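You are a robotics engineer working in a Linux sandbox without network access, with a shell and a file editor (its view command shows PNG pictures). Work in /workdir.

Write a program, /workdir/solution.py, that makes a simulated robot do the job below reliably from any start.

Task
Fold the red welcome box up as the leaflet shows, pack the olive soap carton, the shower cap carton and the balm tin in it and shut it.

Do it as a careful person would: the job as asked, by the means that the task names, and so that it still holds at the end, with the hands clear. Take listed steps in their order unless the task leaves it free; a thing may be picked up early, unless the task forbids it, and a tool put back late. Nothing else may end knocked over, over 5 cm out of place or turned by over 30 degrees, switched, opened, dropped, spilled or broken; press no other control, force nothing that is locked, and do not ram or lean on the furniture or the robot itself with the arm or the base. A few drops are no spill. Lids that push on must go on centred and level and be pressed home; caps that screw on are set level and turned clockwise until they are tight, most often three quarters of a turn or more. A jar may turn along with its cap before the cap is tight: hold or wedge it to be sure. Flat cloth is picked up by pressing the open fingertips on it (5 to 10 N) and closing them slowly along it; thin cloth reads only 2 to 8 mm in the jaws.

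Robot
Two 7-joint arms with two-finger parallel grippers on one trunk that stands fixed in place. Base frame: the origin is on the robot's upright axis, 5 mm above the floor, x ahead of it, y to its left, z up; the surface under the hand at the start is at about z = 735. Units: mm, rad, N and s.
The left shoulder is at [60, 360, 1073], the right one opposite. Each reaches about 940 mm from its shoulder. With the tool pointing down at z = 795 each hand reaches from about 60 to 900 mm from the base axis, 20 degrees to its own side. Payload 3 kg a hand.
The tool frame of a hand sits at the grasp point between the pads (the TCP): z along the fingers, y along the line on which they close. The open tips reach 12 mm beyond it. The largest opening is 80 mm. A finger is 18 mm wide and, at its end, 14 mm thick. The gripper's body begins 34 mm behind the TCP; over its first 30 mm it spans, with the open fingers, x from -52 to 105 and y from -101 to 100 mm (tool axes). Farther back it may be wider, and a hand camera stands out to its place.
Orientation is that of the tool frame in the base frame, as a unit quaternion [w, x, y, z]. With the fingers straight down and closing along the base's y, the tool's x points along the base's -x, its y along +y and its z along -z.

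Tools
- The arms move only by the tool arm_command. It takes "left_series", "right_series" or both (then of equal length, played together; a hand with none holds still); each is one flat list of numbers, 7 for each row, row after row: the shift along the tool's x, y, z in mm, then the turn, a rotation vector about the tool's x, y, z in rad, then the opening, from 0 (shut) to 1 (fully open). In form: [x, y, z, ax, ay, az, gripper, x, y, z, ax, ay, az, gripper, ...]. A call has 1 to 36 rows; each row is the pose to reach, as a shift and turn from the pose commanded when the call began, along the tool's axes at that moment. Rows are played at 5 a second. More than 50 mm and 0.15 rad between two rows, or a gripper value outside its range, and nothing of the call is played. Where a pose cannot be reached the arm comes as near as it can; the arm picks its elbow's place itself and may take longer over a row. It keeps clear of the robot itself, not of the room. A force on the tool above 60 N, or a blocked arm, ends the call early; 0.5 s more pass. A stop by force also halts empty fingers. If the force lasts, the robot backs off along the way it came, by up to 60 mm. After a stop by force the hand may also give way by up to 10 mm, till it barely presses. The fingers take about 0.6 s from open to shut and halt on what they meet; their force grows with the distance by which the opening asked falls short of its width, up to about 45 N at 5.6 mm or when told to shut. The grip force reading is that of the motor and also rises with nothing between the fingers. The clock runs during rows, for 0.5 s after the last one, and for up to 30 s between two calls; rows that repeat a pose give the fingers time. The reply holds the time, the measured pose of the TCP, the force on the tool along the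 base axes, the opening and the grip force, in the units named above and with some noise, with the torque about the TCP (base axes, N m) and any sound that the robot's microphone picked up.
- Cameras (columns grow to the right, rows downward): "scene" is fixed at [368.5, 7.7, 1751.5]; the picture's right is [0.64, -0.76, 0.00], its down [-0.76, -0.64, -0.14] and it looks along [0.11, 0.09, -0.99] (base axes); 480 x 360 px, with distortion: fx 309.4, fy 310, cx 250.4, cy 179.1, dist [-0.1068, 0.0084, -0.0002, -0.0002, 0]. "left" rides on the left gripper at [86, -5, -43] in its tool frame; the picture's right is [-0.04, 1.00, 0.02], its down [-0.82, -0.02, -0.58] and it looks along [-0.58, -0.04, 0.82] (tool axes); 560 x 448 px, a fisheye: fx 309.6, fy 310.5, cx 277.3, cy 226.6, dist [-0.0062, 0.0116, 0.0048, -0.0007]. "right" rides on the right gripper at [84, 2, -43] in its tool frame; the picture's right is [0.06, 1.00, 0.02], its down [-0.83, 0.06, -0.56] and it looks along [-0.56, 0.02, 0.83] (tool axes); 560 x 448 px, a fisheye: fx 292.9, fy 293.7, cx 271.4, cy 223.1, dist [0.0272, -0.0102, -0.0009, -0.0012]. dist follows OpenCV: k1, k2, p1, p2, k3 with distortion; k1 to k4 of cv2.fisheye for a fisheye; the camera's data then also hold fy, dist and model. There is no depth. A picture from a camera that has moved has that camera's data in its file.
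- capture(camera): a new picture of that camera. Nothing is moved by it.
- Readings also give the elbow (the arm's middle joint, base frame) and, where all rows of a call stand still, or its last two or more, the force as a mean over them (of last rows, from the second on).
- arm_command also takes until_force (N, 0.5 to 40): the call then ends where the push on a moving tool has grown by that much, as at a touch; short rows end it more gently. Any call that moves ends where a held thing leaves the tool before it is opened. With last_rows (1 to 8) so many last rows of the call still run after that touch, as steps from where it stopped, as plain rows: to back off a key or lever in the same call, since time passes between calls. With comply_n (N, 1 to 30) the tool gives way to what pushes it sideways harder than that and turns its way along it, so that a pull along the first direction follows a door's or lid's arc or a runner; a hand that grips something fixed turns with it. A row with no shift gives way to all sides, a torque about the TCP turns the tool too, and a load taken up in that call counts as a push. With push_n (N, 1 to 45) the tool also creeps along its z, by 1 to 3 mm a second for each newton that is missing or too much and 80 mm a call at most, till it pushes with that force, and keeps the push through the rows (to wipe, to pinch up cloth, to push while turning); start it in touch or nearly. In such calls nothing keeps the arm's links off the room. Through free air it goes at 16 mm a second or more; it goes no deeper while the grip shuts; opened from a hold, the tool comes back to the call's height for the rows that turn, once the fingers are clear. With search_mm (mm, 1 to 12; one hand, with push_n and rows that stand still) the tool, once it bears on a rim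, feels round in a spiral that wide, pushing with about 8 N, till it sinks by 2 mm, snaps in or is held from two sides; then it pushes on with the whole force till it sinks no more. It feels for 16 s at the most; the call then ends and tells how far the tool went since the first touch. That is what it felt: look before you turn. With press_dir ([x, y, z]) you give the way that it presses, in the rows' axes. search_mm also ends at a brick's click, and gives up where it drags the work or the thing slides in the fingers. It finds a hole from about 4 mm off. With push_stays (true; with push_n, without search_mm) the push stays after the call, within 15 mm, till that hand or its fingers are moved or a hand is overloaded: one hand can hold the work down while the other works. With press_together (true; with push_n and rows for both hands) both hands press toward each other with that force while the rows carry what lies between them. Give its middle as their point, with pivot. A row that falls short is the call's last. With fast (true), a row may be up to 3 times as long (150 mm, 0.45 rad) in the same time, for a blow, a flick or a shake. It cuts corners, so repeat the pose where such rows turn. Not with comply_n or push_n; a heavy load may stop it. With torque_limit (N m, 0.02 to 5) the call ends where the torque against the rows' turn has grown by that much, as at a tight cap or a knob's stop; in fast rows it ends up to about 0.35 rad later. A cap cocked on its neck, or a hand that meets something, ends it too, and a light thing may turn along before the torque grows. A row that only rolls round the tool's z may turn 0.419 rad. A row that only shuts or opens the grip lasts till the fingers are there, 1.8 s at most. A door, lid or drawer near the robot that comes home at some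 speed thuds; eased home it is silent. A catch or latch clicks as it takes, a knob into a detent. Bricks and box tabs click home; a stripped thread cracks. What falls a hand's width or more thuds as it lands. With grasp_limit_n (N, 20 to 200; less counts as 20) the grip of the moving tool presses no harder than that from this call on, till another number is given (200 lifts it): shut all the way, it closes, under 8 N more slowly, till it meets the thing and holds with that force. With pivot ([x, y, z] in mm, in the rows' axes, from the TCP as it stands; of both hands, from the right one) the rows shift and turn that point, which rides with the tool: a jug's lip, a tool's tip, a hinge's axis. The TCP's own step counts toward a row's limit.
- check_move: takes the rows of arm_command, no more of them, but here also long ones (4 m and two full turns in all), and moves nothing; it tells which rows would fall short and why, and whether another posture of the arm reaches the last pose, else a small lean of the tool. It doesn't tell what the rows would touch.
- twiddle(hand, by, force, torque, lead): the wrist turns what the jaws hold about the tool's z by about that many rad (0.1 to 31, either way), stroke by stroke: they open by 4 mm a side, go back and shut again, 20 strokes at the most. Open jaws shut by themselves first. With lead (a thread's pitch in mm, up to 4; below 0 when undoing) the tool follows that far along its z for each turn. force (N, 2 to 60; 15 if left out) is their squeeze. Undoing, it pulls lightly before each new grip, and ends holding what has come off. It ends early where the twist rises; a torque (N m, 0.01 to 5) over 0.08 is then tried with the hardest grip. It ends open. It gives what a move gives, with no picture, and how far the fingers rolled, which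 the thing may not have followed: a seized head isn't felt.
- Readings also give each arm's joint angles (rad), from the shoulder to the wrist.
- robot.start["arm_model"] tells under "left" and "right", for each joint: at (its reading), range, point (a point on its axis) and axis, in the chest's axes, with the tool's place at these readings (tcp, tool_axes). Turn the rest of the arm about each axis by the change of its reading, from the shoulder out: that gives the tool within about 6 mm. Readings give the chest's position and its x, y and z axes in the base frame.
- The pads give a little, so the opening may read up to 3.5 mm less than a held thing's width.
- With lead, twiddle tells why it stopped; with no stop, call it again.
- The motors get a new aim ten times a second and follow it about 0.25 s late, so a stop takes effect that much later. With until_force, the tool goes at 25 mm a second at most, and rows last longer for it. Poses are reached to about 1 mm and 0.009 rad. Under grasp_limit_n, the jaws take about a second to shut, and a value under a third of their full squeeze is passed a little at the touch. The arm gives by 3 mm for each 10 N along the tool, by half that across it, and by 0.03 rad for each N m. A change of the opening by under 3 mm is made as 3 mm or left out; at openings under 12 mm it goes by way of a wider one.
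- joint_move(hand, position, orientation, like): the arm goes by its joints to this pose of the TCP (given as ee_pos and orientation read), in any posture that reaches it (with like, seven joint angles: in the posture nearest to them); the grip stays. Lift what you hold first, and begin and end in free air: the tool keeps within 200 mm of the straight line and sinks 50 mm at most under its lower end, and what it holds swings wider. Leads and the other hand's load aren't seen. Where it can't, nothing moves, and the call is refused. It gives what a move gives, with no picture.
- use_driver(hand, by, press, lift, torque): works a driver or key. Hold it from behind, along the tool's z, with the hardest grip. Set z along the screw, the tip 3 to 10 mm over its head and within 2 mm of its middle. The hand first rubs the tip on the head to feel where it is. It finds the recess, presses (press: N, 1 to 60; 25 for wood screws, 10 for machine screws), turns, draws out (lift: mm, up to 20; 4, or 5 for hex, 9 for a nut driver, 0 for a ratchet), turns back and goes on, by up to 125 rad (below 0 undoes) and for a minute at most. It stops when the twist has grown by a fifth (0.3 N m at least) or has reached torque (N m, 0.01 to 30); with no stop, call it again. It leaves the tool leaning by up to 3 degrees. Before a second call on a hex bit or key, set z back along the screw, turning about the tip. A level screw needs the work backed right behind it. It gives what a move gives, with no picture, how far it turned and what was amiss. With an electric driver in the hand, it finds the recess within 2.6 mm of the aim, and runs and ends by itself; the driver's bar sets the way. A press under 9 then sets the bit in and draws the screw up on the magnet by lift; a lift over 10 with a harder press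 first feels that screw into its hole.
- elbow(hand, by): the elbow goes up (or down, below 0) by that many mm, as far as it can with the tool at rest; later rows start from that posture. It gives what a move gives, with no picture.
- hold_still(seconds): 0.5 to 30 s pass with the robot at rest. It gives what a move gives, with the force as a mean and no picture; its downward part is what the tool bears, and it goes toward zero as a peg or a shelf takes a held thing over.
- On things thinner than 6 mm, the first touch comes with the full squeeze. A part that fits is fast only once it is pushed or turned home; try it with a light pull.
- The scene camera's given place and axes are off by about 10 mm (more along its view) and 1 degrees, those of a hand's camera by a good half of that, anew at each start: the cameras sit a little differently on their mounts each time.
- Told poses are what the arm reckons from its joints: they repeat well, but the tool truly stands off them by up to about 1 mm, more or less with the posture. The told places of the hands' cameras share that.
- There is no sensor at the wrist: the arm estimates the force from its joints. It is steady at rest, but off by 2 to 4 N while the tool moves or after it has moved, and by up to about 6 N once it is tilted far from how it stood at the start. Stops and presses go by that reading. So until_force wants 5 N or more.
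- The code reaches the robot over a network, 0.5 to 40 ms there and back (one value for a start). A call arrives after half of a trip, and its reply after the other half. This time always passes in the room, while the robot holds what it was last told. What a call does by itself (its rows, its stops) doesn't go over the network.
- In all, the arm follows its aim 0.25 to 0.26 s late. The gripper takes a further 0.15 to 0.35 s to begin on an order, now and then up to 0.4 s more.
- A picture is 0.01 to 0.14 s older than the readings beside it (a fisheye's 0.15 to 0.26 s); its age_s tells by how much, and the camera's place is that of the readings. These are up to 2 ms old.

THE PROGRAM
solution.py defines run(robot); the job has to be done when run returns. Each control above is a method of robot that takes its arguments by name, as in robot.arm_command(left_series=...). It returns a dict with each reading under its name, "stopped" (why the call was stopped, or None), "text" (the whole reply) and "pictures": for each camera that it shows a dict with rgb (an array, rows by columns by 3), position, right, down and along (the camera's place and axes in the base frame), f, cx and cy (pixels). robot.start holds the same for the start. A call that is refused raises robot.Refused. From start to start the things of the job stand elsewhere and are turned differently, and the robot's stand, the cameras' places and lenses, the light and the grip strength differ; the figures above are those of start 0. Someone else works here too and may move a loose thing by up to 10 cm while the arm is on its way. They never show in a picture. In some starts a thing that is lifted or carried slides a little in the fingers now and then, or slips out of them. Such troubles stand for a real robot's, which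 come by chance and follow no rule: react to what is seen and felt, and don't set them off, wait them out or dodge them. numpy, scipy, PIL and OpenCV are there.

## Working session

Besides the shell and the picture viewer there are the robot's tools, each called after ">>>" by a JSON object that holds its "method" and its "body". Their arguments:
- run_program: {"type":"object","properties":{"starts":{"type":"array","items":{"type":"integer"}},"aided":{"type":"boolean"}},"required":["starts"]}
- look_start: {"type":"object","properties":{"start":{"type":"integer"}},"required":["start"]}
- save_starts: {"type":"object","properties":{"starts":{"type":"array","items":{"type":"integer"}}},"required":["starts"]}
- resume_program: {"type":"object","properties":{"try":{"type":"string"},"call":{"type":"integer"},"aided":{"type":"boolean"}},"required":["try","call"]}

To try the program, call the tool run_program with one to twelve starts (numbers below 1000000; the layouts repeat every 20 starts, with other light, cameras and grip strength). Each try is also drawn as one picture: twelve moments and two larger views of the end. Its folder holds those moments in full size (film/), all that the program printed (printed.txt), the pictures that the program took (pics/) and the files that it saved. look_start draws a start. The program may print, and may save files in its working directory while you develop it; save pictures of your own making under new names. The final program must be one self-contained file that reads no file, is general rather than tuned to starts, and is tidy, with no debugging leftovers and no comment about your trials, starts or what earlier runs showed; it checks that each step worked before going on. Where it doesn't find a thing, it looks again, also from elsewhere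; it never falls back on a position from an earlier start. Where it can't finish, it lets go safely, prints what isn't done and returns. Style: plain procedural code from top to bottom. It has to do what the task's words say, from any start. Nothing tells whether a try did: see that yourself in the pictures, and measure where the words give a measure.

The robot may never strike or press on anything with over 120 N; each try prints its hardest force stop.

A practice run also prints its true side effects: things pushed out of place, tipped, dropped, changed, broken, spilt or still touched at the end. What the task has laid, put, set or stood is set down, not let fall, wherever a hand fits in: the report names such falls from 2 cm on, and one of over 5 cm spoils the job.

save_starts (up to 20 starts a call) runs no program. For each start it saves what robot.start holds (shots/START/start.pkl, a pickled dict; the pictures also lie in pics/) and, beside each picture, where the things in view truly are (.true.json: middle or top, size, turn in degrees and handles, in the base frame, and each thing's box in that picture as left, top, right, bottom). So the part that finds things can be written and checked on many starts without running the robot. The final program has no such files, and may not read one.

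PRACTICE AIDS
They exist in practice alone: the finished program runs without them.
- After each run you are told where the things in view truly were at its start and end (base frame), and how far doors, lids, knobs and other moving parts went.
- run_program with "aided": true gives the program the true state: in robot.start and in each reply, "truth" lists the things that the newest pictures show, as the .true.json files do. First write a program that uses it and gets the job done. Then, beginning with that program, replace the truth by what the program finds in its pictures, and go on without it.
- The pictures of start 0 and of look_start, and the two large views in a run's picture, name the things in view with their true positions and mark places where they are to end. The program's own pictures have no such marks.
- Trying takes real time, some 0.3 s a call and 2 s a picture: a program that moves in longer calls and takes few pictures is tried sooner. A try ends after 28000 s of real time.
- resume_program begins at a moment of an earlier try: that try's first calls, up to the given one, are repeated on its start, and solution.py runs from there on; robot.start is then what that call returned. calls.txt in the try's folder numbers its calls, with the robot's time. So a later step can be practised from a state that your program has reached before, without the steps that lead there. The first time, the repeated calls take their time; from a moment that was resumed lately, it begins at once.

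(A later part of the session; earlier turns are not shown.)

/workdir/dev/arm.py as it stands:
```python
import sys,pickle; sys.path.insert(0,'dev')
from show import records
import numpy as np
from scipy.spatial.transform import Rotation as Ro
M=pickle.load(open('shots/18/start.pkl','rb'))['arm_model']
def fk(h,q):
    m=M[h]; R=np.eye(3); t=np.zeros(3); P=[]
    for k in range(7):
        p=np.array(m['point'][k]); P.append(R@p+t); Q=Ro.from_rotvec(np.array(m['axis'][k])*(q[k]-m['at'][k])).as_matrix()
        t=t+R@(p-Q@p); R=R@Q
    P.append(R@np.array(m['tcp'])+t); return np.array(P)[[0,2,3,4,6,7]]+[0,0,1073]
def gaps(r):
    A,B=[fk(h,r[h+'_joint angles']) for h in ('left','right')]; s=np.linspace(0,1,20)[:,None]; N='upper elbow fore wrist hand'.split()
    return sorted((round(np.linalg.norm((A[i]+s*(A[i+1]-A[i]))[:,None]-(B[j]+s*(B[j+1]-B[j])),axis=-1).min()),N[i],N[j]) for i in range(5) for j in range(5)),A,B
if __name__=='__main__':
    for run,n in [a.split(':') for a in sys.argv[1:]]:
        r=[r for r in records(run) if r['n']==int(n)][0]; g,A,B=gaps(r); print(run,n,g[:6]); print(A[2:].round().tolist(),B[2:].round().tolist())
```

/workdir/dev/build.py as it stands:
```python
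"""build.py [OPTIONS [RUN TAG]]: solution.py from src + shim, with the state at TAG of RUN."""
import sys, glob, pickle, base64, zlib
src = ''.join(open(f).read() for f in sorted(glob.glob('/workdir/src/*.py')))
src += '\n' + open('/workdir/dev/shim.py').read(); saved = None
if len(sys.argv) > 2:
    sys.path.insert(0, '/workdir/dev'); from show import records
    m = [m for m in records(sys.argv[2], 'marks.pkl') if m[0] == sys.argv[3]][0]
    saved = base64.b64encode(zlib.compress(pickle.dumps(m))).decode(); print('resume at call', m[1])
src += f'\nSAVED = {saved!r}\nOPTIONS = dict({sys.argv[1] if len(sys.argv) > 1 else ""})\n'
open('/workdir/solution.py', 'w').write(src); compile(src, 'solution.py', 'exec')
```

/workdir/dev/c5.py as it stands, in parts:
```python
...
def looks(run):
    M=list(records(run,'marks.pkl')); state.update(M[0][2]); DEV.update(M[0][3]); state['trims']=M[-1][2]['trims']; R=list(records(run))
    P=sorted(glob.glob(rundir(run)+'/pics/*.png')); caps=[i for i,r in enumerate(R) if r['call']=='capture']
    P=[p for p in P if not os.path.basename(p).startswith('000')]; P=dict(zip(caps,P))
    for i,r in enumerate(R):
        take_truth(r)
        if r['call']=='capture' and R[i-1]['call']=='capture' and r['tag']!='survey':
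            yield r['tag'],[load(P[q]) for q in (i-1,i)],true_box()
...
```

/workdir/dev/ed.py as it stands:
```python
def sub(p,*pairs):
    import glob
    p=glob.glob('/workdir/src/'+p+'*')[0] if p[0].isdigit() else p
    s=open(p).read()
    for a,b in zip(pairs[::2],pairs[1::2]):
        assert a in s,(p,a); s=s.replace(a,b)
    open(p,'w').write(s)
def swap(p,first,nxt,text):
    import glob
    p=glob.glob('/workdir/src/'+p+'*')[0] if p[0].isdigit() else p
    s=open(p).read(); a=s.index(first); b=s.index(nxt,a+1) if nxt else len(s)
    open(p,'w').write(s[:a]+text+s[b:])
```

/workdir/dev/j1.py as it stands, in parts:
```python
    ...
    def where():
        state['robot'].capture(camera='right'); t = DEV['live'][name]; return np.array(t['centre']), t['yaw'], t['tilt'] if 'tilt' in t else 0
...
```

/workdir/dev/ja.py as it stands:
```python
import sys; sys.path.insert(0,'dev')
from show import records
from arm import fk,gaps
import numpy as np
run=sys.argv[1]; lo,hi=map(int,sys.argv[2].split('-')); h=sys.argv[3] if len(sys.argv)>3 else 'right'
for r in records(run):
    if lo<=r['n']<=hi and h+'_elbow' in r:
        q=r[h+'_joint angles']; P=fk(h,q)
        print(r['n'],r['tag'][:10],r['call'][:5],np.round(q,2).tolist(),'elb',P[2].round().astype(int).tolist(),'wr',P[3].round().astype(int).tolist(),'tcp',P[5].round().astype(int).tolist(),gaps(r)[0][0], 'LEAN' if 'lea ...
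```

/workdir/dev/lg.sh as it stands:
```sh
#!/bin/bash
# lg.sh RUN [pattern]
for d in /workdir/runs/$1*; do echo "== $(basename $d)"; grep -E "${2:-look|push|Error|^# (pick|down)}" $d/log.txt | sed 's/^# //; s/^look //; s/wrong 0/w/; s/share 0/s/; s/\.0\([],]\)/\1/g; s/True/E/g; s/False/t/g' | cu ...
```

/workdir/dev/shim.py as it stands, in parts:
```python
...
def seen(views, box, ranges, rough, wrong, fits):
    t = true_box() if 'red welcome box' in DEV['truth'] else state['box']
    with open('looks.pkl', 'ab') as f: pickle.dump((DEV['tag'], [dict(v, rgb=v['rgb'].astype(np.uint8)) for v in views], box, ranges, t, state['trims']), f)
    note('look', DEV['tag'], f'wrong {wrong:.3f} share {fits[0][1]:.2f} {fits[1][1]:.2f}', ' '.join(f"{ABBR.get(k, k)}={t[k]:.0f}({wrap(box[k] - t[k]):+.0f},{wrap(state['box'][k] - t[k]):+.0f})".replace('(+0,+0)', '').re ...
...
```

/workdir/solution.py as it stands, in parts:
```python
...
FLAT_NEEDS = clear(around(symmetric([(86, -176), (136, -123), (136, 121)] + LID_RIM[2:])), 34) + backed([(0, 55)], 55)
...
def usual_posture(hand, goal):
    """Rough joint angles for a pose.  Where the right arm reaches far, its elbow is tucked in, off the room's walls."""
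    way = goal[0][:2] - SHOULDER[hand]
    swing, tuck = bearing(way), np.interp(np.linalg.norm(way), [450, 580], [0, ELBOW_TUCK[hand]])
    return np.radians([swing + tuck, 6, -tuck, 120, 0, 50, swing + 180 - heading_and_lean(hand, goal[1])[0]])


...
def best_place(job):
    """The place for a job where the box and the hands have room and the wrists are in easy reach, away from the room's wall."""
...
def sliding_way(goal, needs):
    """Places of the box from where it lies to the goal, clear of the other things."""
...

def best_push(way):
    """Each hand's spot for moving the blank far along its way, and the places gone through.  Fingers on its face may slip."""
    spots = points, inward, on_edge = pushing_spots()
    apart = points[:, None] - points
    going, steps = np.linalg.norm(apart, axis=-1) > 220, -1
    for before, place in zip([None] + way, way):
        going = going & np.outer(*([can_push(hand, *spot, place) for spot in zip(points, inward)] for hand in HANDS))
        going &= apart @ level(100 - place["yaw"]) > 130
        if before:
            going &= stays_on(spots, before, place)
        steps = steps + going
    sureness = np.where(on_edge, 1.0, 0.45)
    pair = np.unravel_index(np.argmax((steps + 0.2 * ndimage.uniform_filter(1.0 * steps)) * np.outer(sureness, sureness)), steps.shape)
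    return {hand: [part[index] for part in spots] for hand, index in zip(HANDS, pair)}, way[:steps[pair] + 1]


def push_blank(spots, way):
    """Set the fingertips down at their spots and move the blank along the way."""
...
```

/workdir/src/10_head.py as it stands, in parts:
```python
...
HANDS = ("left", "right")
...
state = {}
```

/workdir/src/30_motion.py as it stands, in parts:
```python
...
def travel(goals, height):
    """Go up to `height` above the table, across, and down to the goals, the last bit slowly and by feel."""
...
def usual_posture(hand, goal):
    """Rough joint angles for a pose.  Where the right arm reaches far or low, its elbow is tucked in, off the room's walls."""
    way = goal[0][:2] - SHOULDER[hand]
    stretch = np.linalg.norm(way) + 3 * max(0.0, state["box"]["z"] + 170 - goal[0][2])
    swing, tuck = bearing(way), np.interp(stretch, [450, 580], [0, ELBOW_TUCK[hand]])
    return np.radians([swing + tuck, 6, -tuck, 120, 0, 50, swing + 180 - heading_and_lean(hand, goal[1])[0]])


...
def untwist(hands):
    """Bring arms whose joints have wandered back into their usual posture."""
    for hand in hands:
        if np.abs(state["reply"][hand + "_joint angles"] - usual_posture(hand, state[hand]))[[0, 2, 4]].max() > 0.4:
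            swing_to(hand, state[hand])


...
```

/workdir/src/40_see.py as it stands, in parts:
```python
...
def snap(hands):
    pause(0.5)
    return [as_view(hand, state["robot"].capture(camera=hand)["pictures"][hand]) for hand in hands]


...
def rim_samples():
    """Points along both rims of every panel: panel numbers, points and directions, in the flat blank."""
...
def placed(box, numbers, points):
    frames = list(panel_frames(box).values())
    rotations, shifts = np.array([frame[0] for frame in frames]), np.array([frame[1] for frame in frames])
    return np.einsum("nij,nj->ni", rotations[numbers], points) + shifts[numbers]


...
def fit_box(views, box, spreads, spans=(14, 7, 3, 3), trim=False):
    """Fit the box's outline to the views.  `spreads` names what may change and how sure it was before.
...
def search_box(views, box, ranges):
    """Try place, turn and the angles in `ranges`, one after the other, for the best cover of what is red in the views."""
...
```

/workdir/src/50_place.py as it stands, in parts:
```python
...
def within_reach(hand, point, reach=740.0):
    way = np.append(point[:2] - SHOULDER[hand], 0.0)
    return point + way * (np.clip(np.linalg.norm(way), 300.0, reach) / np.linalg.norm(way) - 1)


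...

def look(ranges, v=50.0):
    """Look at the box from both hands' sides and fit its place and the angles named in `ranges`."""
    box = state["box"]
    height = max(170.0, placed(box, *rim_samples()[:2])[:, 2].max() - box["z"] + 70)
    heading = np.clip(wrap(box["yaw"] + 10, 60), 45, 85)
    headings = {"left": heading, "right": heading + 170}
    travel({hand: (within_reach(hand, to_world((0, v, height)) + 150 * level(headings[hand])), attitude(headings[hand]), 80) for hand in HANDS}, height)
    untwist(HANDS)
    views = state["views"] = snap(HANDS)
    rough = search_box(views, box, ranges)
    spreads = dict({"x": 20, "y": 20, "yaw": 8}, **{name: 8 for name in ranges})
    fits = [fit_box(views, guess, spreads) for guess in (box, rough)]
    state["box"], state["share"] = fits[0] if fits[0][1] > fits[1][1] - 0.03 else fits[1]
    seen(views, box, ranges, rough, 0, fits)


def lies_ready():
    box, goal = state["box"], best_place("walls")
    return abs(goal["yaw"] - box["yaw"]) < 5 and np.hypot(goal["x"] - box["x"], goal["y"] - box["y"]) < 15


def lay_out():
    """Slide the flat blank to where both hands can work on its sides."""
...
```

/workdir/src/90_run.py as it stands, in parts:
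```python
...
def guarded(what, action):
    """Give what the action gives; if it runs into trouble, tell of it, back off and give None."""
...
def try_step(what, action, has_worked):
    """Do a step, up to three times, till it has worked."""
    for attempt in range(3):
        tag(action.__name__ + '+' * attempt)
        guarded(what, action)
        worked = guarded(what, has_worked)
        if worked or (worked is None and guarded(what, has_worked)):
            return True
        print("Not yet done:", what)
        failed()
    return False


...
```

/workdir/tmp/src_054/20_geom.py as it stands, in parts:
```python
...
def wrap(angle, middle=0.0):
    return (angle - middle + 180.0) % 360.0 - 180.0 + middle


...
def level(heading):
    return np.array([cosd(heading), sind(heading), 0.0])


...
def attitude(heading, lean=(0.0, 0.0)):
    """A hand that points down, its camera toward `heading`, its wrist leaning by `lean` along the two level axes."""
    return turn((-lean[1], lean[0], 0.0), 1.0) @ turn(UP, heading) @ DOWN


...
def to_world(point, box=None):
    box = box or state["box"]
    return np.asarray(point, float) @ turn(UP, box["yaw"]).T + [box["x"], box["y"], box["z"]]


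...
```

```bash
cd /workdir && dev/lg.sh 073 'look|lies'; python3 dev/ja.py 073_start83 352-368 | cut -c1-120; cat runs/06[3-9]*/log.txt runs/07[02]*/log.txt | grep look | grep share | awk '{s=0; for(i=1;i<=NF;i++) if($i=="share") s=($(i+1)>$(i+2))?$(i+1):$(i+2); print s,$3}' | sort -n | head -24 | tr '\n' ';'
```

```text
== 073_start83
pack show w.000 s.06 0.06 x=475(+3,0) y=111(-4,0) yaw=-14(+4,0) BW=39(-1,0)
lies oliv [1. 1.]
lies show [1. 1.]
pack balm w.000 s.07 0.08 x=480(-5,0) y=111 yaw=-14(0,0) BW=39
lies oliv [1. 1.]
lies show [1. 1.]
lies balm [0.98 1.  ]
352 pack balm arm_c [0.31, -0.43, 0.0, 2.48, 0.0, 1.09, -0.12] elb [7, -377, 1395] wr [367, -262, 1288] tcp [450, -235, 
353 pack balm arm_c [0.31, -0.43, 0.0, 2.48, 0.0, 1.09, -0.12] elb [7, -377, 1395] wr [366, -261, 1288] tcp [450, -234, 
354 pack balm arm_c [0.31, -0.43, 0.0, 2.48, 0.0, 1.09, -0.12] elb [7, -377, 1395] wr [366, -261, 1288] tcp [450, -234, 
355 pack balm joint [0.48, -0.14, 0.05, 2.33, 0.08, 1.08, 0.48] elb [91, -339, 1397] wr [404, -160, 1241] tcp [451, -120
356 pack balm hold_ [0.48, -0.14, 0.05, 2.33, 0.09, 1.08, 0.48] elb [91, -339, 1397] wr [404, -160, 1241] tcp [452, -120
358 pack balm joint [0.42, -0.01, 0.04, 2.82, -0.01, 0.33, 0.65] elb [132, -325, 1390] wr [313, -236, 1053] tcp [392, -1
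359 pack balm hold_ [0.42, -0.01, 0.04, 2.82, -0.01, 0.33, 0.65] elb [132, -325, 1390] wr [313, -237, 1053] tcp [392, -1
361 pack balm arm_c [0.42, 0.15, 0.04, 2.8, -0.01, 0.2, 0.6] elb [176, -305, 1373] wr [315, -235, 1013] tcp [393, -195, 
362 pack balm arm_c [0.43, 0.27, 0.02, 2.77, -0.02, 0.1, 0.61] elb [209, -290, 1355] wr [316, -236, 981] tcp [393, -196,
363 pack balm arm_c [0.44, 0.34, 0.01, 2.75, -0.03, 0.05, 0.62] elb [225, -281, 1344] wr [316, -236, 964] tcp [394, -195
364 pack balm arm_c [0.44, 0.34, 0.01, 2.75, -0.03, 0.05, 0.62] elb [224, -282, 1344] wr [316, -236, 965] tcp [394, -195
365 pack balm arm_c [0.44, 0.34, 0.01, 2.75, -0.03, 0.05, 0.61] elb [224, -282, 1344] wr [316, -236, 965] tcp [394, -195
366 pack balm arm_c [0.43, 0.29, 0.02, 2.77, -0.02, 0.09, 0.61] elb [213, -287, 1352] wr [316, -236, 977] tcp [394, -195
367 pack balm arm_c [0.42, 0.09, 0.04, 2.8, -0.0, 0.24, 0.6] elb [161, -312, 1380] wr [315, -235, 1027] tcp [393, -195, 
368 pack balm arm_c [0.72, 0.65, 0.07, 1.8, -0.06, 0.69, 1.06] elb [251, -187, 1274] wr [464, 35, 1030] tcp [524, 101, 8
0.58 fold_ears;0.58 fold_ears+;0.63 shut;0.68 fold_wings;0.70 fold_wings;0.71 fold_front;0.71 fold_wings;0.72 fold_flap;0.72 fold_wings;0.73 fold_flap;0.73 fold_flap;0.73 fold_wings;0.73 fold_wings;0.73 fold_wings;0.73 fold_wings;0.73 shut+;0.74 fold_flap;0.74 fold_flap;0.74 fold_flap;0.74 fold_sides;0.74 fold_wings;0.74 fold_wings;0.74 fold_wings;0.74 fold_wings;
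```

```bash
cd /workdir && python3 - <<'E'
import sys; sys.path.insert(0,'dev')
from ed import *
sub('30','reaches far or low,','reaches far,','''    stretch = np.linalg.norm(way) + 3 * max(0.0, state["box"]["z"] + 170 - goal[0][2])
''','','np.interp(stretch,','np.interp(np.linalg.norm(way),')
swap('50','def look(','def lies_ready','''def look(ranges, v=50.0):
    """Look at the box from both hands' sides, if need be from higher up, and fit its place and the angles named in `ranges`."""
    box = state["box"]
    lowest = max(170.0, placed(box, *rim_samples()[:2])[:, 2].max() - box["z"] + 70)
    heading = np.clip(wrap(box["yaw"] + 10, 60), 45, 85)
    headings = {"left": heading, "right": heading + 170}
    spreads = dict({"x": 20, "y": 20, "yaw": 8}, **{name: 8 for name in ranges})
    for height in (lowest, lowest + 90):
        places = {hand: within_reach(hand, to_world((0, v, height)) + 150 * level(headings[hand])) for hand in HANDS}
        travel({hand: (places[hand], attitude(headings[hand]), 80) for hand in HANDS}, height)
        untwist(HANDS)
        views = state["views"] = snap(HANDS)
        near, searched = (fit_box(views, guess, spreads) for guess in (box, search_box(views, box, ranges)))
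        found, share = near if near[1] > searched[1] - 0.03 else searched
        if share > 0.35:
            state["box"] = found
            seen(views, box, ranges, box, 0, (near, searched))
            return
    raise RuntimeError("the box was not seen as it should be")


''')
sub('90','''        if worked or (worked is None and guarded(what, has_worked)):
            return True
''','''        if worked is None:
            worked = guarded(what, has_worked)
        if worked is None or worked:
            return bool(worked)
''','''    """Do a step, up to three times, till it has worked."""''','''    """Do a step, up to three times, till it has worked.  Gives up where its result can't be seen in two looks."""''')
import glob,re,numpy as np
for d in sorted(glob.glob('runs/0[3-9]*')):
    try: L=open(d+'/log.txt').read()
    except: continue
    for l in L.split('\n'):
        if l.startswith('# look'):
            m=re.findall(r' [xy]=\S+?\(([+-]?\d+),',l)
            if any(abs(int(v))>22 for v in m): print(d[5:],l[7:20],re.findall(r' (?:[xy]|yaw)=\S+',l))
E
```

```text
039_start1 fold_sides wr [' x=461(-16,0)', ' y=308(-25,-1)', ' yaw=53(-5,0)']
039_start8 lay_out wrong [' x=638(-24,+2)', ' y=126(-18,+1)', ' yaw=117(-42,0)']
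042_start23 fold_front wr [' x=426(-20,-1)', ' y=306(-54,0)', ' yaw=-9(-1,0)']
047_start43 fold_front wr [' x=437(-31,-1)', ' y=261(-9,0)', ' yaw=-15(+5,0)']
047_start45 lay_out wrong [' x=580(-60,0)', ' y=236(-111,+1)', ' yaw=-3(+58,0)']
057_start45 lay_out wrong [' x=580(-59,0)', ' y=236(-111,+1)', ' yaw=-3(+59,0)']
059_start42 lay_out wrong [' x=502(+24,0)', ' y=217(-13,-1)', ' yaw=61(+4,0)']
059_start47 lay_out wrong [' x=508(+26,0)', ' y=158(+9,0)', ' yaw=104(-3,0)']
059_start48 lay_out wrong [' x=709(-63,+3)', ' y=129(+37,0)', ' yaw=120(-21,0)']
059_start65 lay_out wrong [' x=580(-60,0)', ' y=238(-112,+1)', ' yaw=-3(+59,0)']
063_start48 lay_out wrong [' x=707(-61,+2)', ' y=129(+37,0)', ' yaw=120(-20,0)']
063_start53 lay_out wrong [' x=493(+27,+1)', ' y=149(+12,-1)', ' yaw=104(-3,0)']
066_start54 lay_out wrong [' x=508(+26,+1)', ' y=211(-15,-1)', ' yaw=61(+4,0)']
066_start75 lay_out wrong [' x=615(-33,0)', ' y=84(+16,0)', ' yaw=66(-1,0)']
066_start75 fold_back wro [' x=574(-8,-1)', ' y=190(-82,-1)', ' yaw=-14(+4,0)']
069_start66 lay_out wrong [' x=523(+33,0)', ' y=217(-22,0)', ' yaw=153(-9,0)']
069_start85 lay_out wrong [' x=480(+32,+1)', ' y=146(-20,-3)', ' yaw=54(+1,0)']
070_start105 lay_out wrong [' x=579(-68,0)', ' y=238(-112,0)', ' yaw=-4(+59,0)']
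070_start70 lay_out wrong [' x=462(+25,0)', ' y=210(+17,0)', ' yaw=-234(-1,0)']
072_start82 lay_out wrong [' x=503(+23,0)', ' y=216(-12,0)', ' yaw=62(+3,0)']
072_start98 lay_out wrong [' x=522(+29,0)', ' y=165(+5,0)', ' yaw=102(-4,0)']
```

```bash
cd /workdir && dev/lg.sh 070_start105 'look lay|push'; python3 dev/show.py 069_start85 lay_out | cut -c1-170 | head -14; grep -n 'state\["share"\]\|"share"' src/*
```

```text
== 070_start105
lay_out w.000 s.92 0.92 x=571 y=239 yaw=-6(0,0)
push [([136, 67], E), ([-82, -152], E)] 62
lay_out w.000 s.02 0.88 x=579(-68,0) y=238(-112,0) yaw=-4(+59,0)
push [([116, 224], E), ([24, -174], E)] 41
lay_out w.000 s.84 0.84 x=521(+2,0) y=162(-1,0) yaw=38(0,0)
push [([134, 105], E), ([-138, -41], E)] 27
lay_out w.000 s.87 0.87 x=511(-1,0) y=108(0,0) yaw=65
== lay_out
17 t20 L(93.3,167.9,169.5)F(-1,-1,0)w79.9 R(-111.6,-49.2,169.1)F(1,1,0)w79.9 box(0,1,0,0)
18 t21
19 t22
22 t28 L(150.9,67.4,32.3)F(-1,-1,0)w0.0 R(-97.3,-153.4,32.6)F(1,1,0)w0.0 box(0,2,0,0)
23 t29 L(150.5,66.9,12.1)F(-1,0,0) R(-96.7,-153.1,12.8)F(1,1,-1)
24 t31 L(151.0,66.7,1.0)F(-2,1,2) STOP 
25 t34 R(-97.4,-152.8,0.6)F(1,1,0) STOP 
26 t41 L(39.4,70.6,2.1)F(0,0,0) R(-16.6,-245.9,0.6)F(0,1,0) box(-49,-55,37,0)
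27 t46 L(-34.1,47.3,5.9)F(0,-1,0) R(44.7,-273.5,4.3)F(-1,2,1) box(-80,-101,61,0)
28 t48 L(150.5,67.5,76.0)F(0,0,0) R(-96.4,-153.6,74.5)F(0,0,0) box(-2,38,-1,0)
29 t54 L(147.9,76.1,170.2)F(0,0,0)w79.7 R(-150.7,49.1,170.5)F(1,-1,0)w79.9
30 t57
31 t58
src/50_place.py:24:    state["box"], state["share"] = fit_box(views, box, {"x": 30, "y": 30, "z": 15, "yaw": 8}, (20, 10, 5, 3, 3), trim=True)
src/50_place.py:30:    return state["share"] > 0.6
src/90_run.py:52:    state.update({"robot": robot, "reply": robot.start, "box": flat_blank(0.0, 0.0, TABLE, 0.0), "share": 0.0, "clicks": 0, "carrying": False,
```

```bash
cd /workdir && python3 dev/show.py 070_start105 22-28 | cut -c1-170;  python3 dev/show.py 059_start65 22-28 | cut -c1-170
```

```text
== lay_out
22 t28 L(150.8,67.1,32.7)F(-1,0,1)w0.0 R(-97.2,-153.6,32.7)F(1,0,0)w0.0
23 t29 L(152.0,67.4,12.0)F(0,0,1) R(-97.3,-153.3,12.0)F(1,1,0)
24 t31 L(151.4,66.8,4.8)F(-1,-1,2) STOP 
25 t33 R(-97.4,-153.5,0.3)F(-1,0,0) STOP 
26 t41 L(39.2,70.0,5.1)F(0,1,0) R(-17.1,-249.2,1.8)F(0,1,0)
27 t46 L(-34.6,45.7,9.1)F(0,0,-1) R(42.4,-276.8,6.1)F(0,1,0)
28 t47 L(151.2,68.3,78.7)F(0,-1,0) R(-98.6,-152.7,76.6)F(0,0,-1)
== lay_out
22 t26 L(151.3,67.0,31.8)F(0,0,0)w0.0 R(-98.2,-153.1,31.8)F(0,-1,0)w0.0 box(1,1,0,0)
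23 t28 L(151.1,66.4,12.0)F(0,0,2) R(-97.4,-152.9,11.7)F(1,1,0)
24 t30 L(152.4,66.8,5.6)F(-2,1,1) STOP 
25 t32 R(-97.5,-152.5,0.1)F(0,-1,2) STOP 
26 t39 L(49.6,69.8,5.2)F(0,2,0) R(-11.4,-245.3,1.3)F(0,2,-1) box(10,0,3,0)
27 t45 L(-25.4,46.7,9.6)F(-1,0,-1) R(53.7,-275.1,5.4)F(-1,-1,-1)
28 t46 L(150.7,67.8,79.0)F(1,0,-2) R(-96.7,-152.4,75.7)F(0,1,-3) box(127,14,-59,0)
```

```bash
cd /workdir && python3 - <<'E'
import sys; sys.path.insert(0,'dev')
from ed import *
swap('50','def lies_ready',None,'''def distance_between(place, other):
    return np.linalg.norm([place["x"] - other["x"], place["y"] - other["y"], 3 * (place["yaw"] - other["yaw"])])


def lay_out():
    """Slide the flat blank to where both hands can work on its sides."""
    slipped = []
    look({})
    for _ in range(10):
        goal = best_place("walls")
        if distance_between(state["box"], goal) < 18:
            break
        spots, way = best_push(sliding_way(goal, FLAT_NEEDS), slipped)
        push_blank(spots, way)
        look({})
        if distance_between(state["box"], way[-1]) > 0.7 * distance_between(way[0], way[-1]):
            slipped += [point for point, _, _ in spots.values()]


def lies_ready():
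    return distance_between(state["box"], best_place("walls")) < 35


''')
sub('50','def best_push(way):','def best_push(way, slipped):',
'''and the places gone through.  Fingers on its face may slip."""''','''and the places gone through.

    Fingers on its face may slip, and so may those near the spots where they have `slipped` before.
    """''',
'''    sureness = np.where(on_edge, 1.0, 0.45)
''','''    sureness = np.where(on_edge, 1.0, 0.45)
    for point in slipped:
        sureness[np.linalg.norm(points - point, axis=1) < 40] *= 0.6
''')
E
python3 dev/build.py "tolerate=8" && echo ok; cat > dev/lint.py <<'E'
import ast,sys,builtins,re
s=open(sys.argv[1] if len(sys.argv)>1 else 'solution.py').read(); t=ast.parse(s)
defined=set(dir(builtins)); used={}
for n in ast.walk(t):
    if isinstance(n,(ast.FunctionDef,ast.ClassDef)): defined.add(n.name)
    elif isinstance(n,ast.arg): defined.add(n.arg)
    elif isinstance(n,ast.alias): defined.add((n.asname or n.name).split('.')[0])
    elif isinstance(n,ast.ExceptHandler) and n.name: defined.add(n.name)
    elif isinstance(n,ast.Name):
        if isinstance(n.ctx,ast.Store): defined.add(n.id)
        else: used[n.id]=1
print('undefined',[u for u in used if u not in defined],'unused',[d for d in defined-set(dir(builtins)) if d not in used])
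import symtable
g=symtable.symtable(s,'s','exec'); top={x.get_name() for x in g.get_symbols() if x.is_assigned() or x.is_imported() or x.is_namespace()}|set(dir(builtins))
def walk(tb):
    for c in tb.get_children():
        bad=[x.get_name() for x in c.get_symbols() if x.is_global() and x.get_name() not in top]
        if bad: print('global?',c.get_name(),bad)
        walk(c)
walk(g)
E
python3 dev/lint.py
```

```text
ok
undefined ['pose_in_box'] unused ['compare', 'json', '__getattr__', 'resumed', '__init__', 'time', 'rough', 'run', '_', 'true_room']
global? set_down ['pose_in_box']
```

```bash
cd /workdir && python3 - <<'E'
import glob,re,numpy as np
for d in sorted(glob.glob('runs/0[3-9]*')):
    try: L=open(d+'/log.txt').read()
    except: continue
    last={}; out=[]; cur=None; picked=set()
    for l in L.split('\n'):
        m=re.match(r'# \d+ pack (\w+)',l)
        if m: cur=m.group(1)
        if l.startswith('# pick'): picked.add(cur)
        m=re.match(r'# item (\w+) (\S+) \[(\S+), (\S+),',l)
        if m and float(m.group(2))<24 and m.group(1) not in picked:
            p=np.array([float(m.group(3)),float(m.group(4))]); k=m.group(1)
            if k in last and np.linalg.norm(p-last[k])>12: out.append((k,last[k].round().tolist(),p.round().tolist()))
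            last[k]=p
    if out: print(d,out[:3])
E
```

```text
(no output)
```

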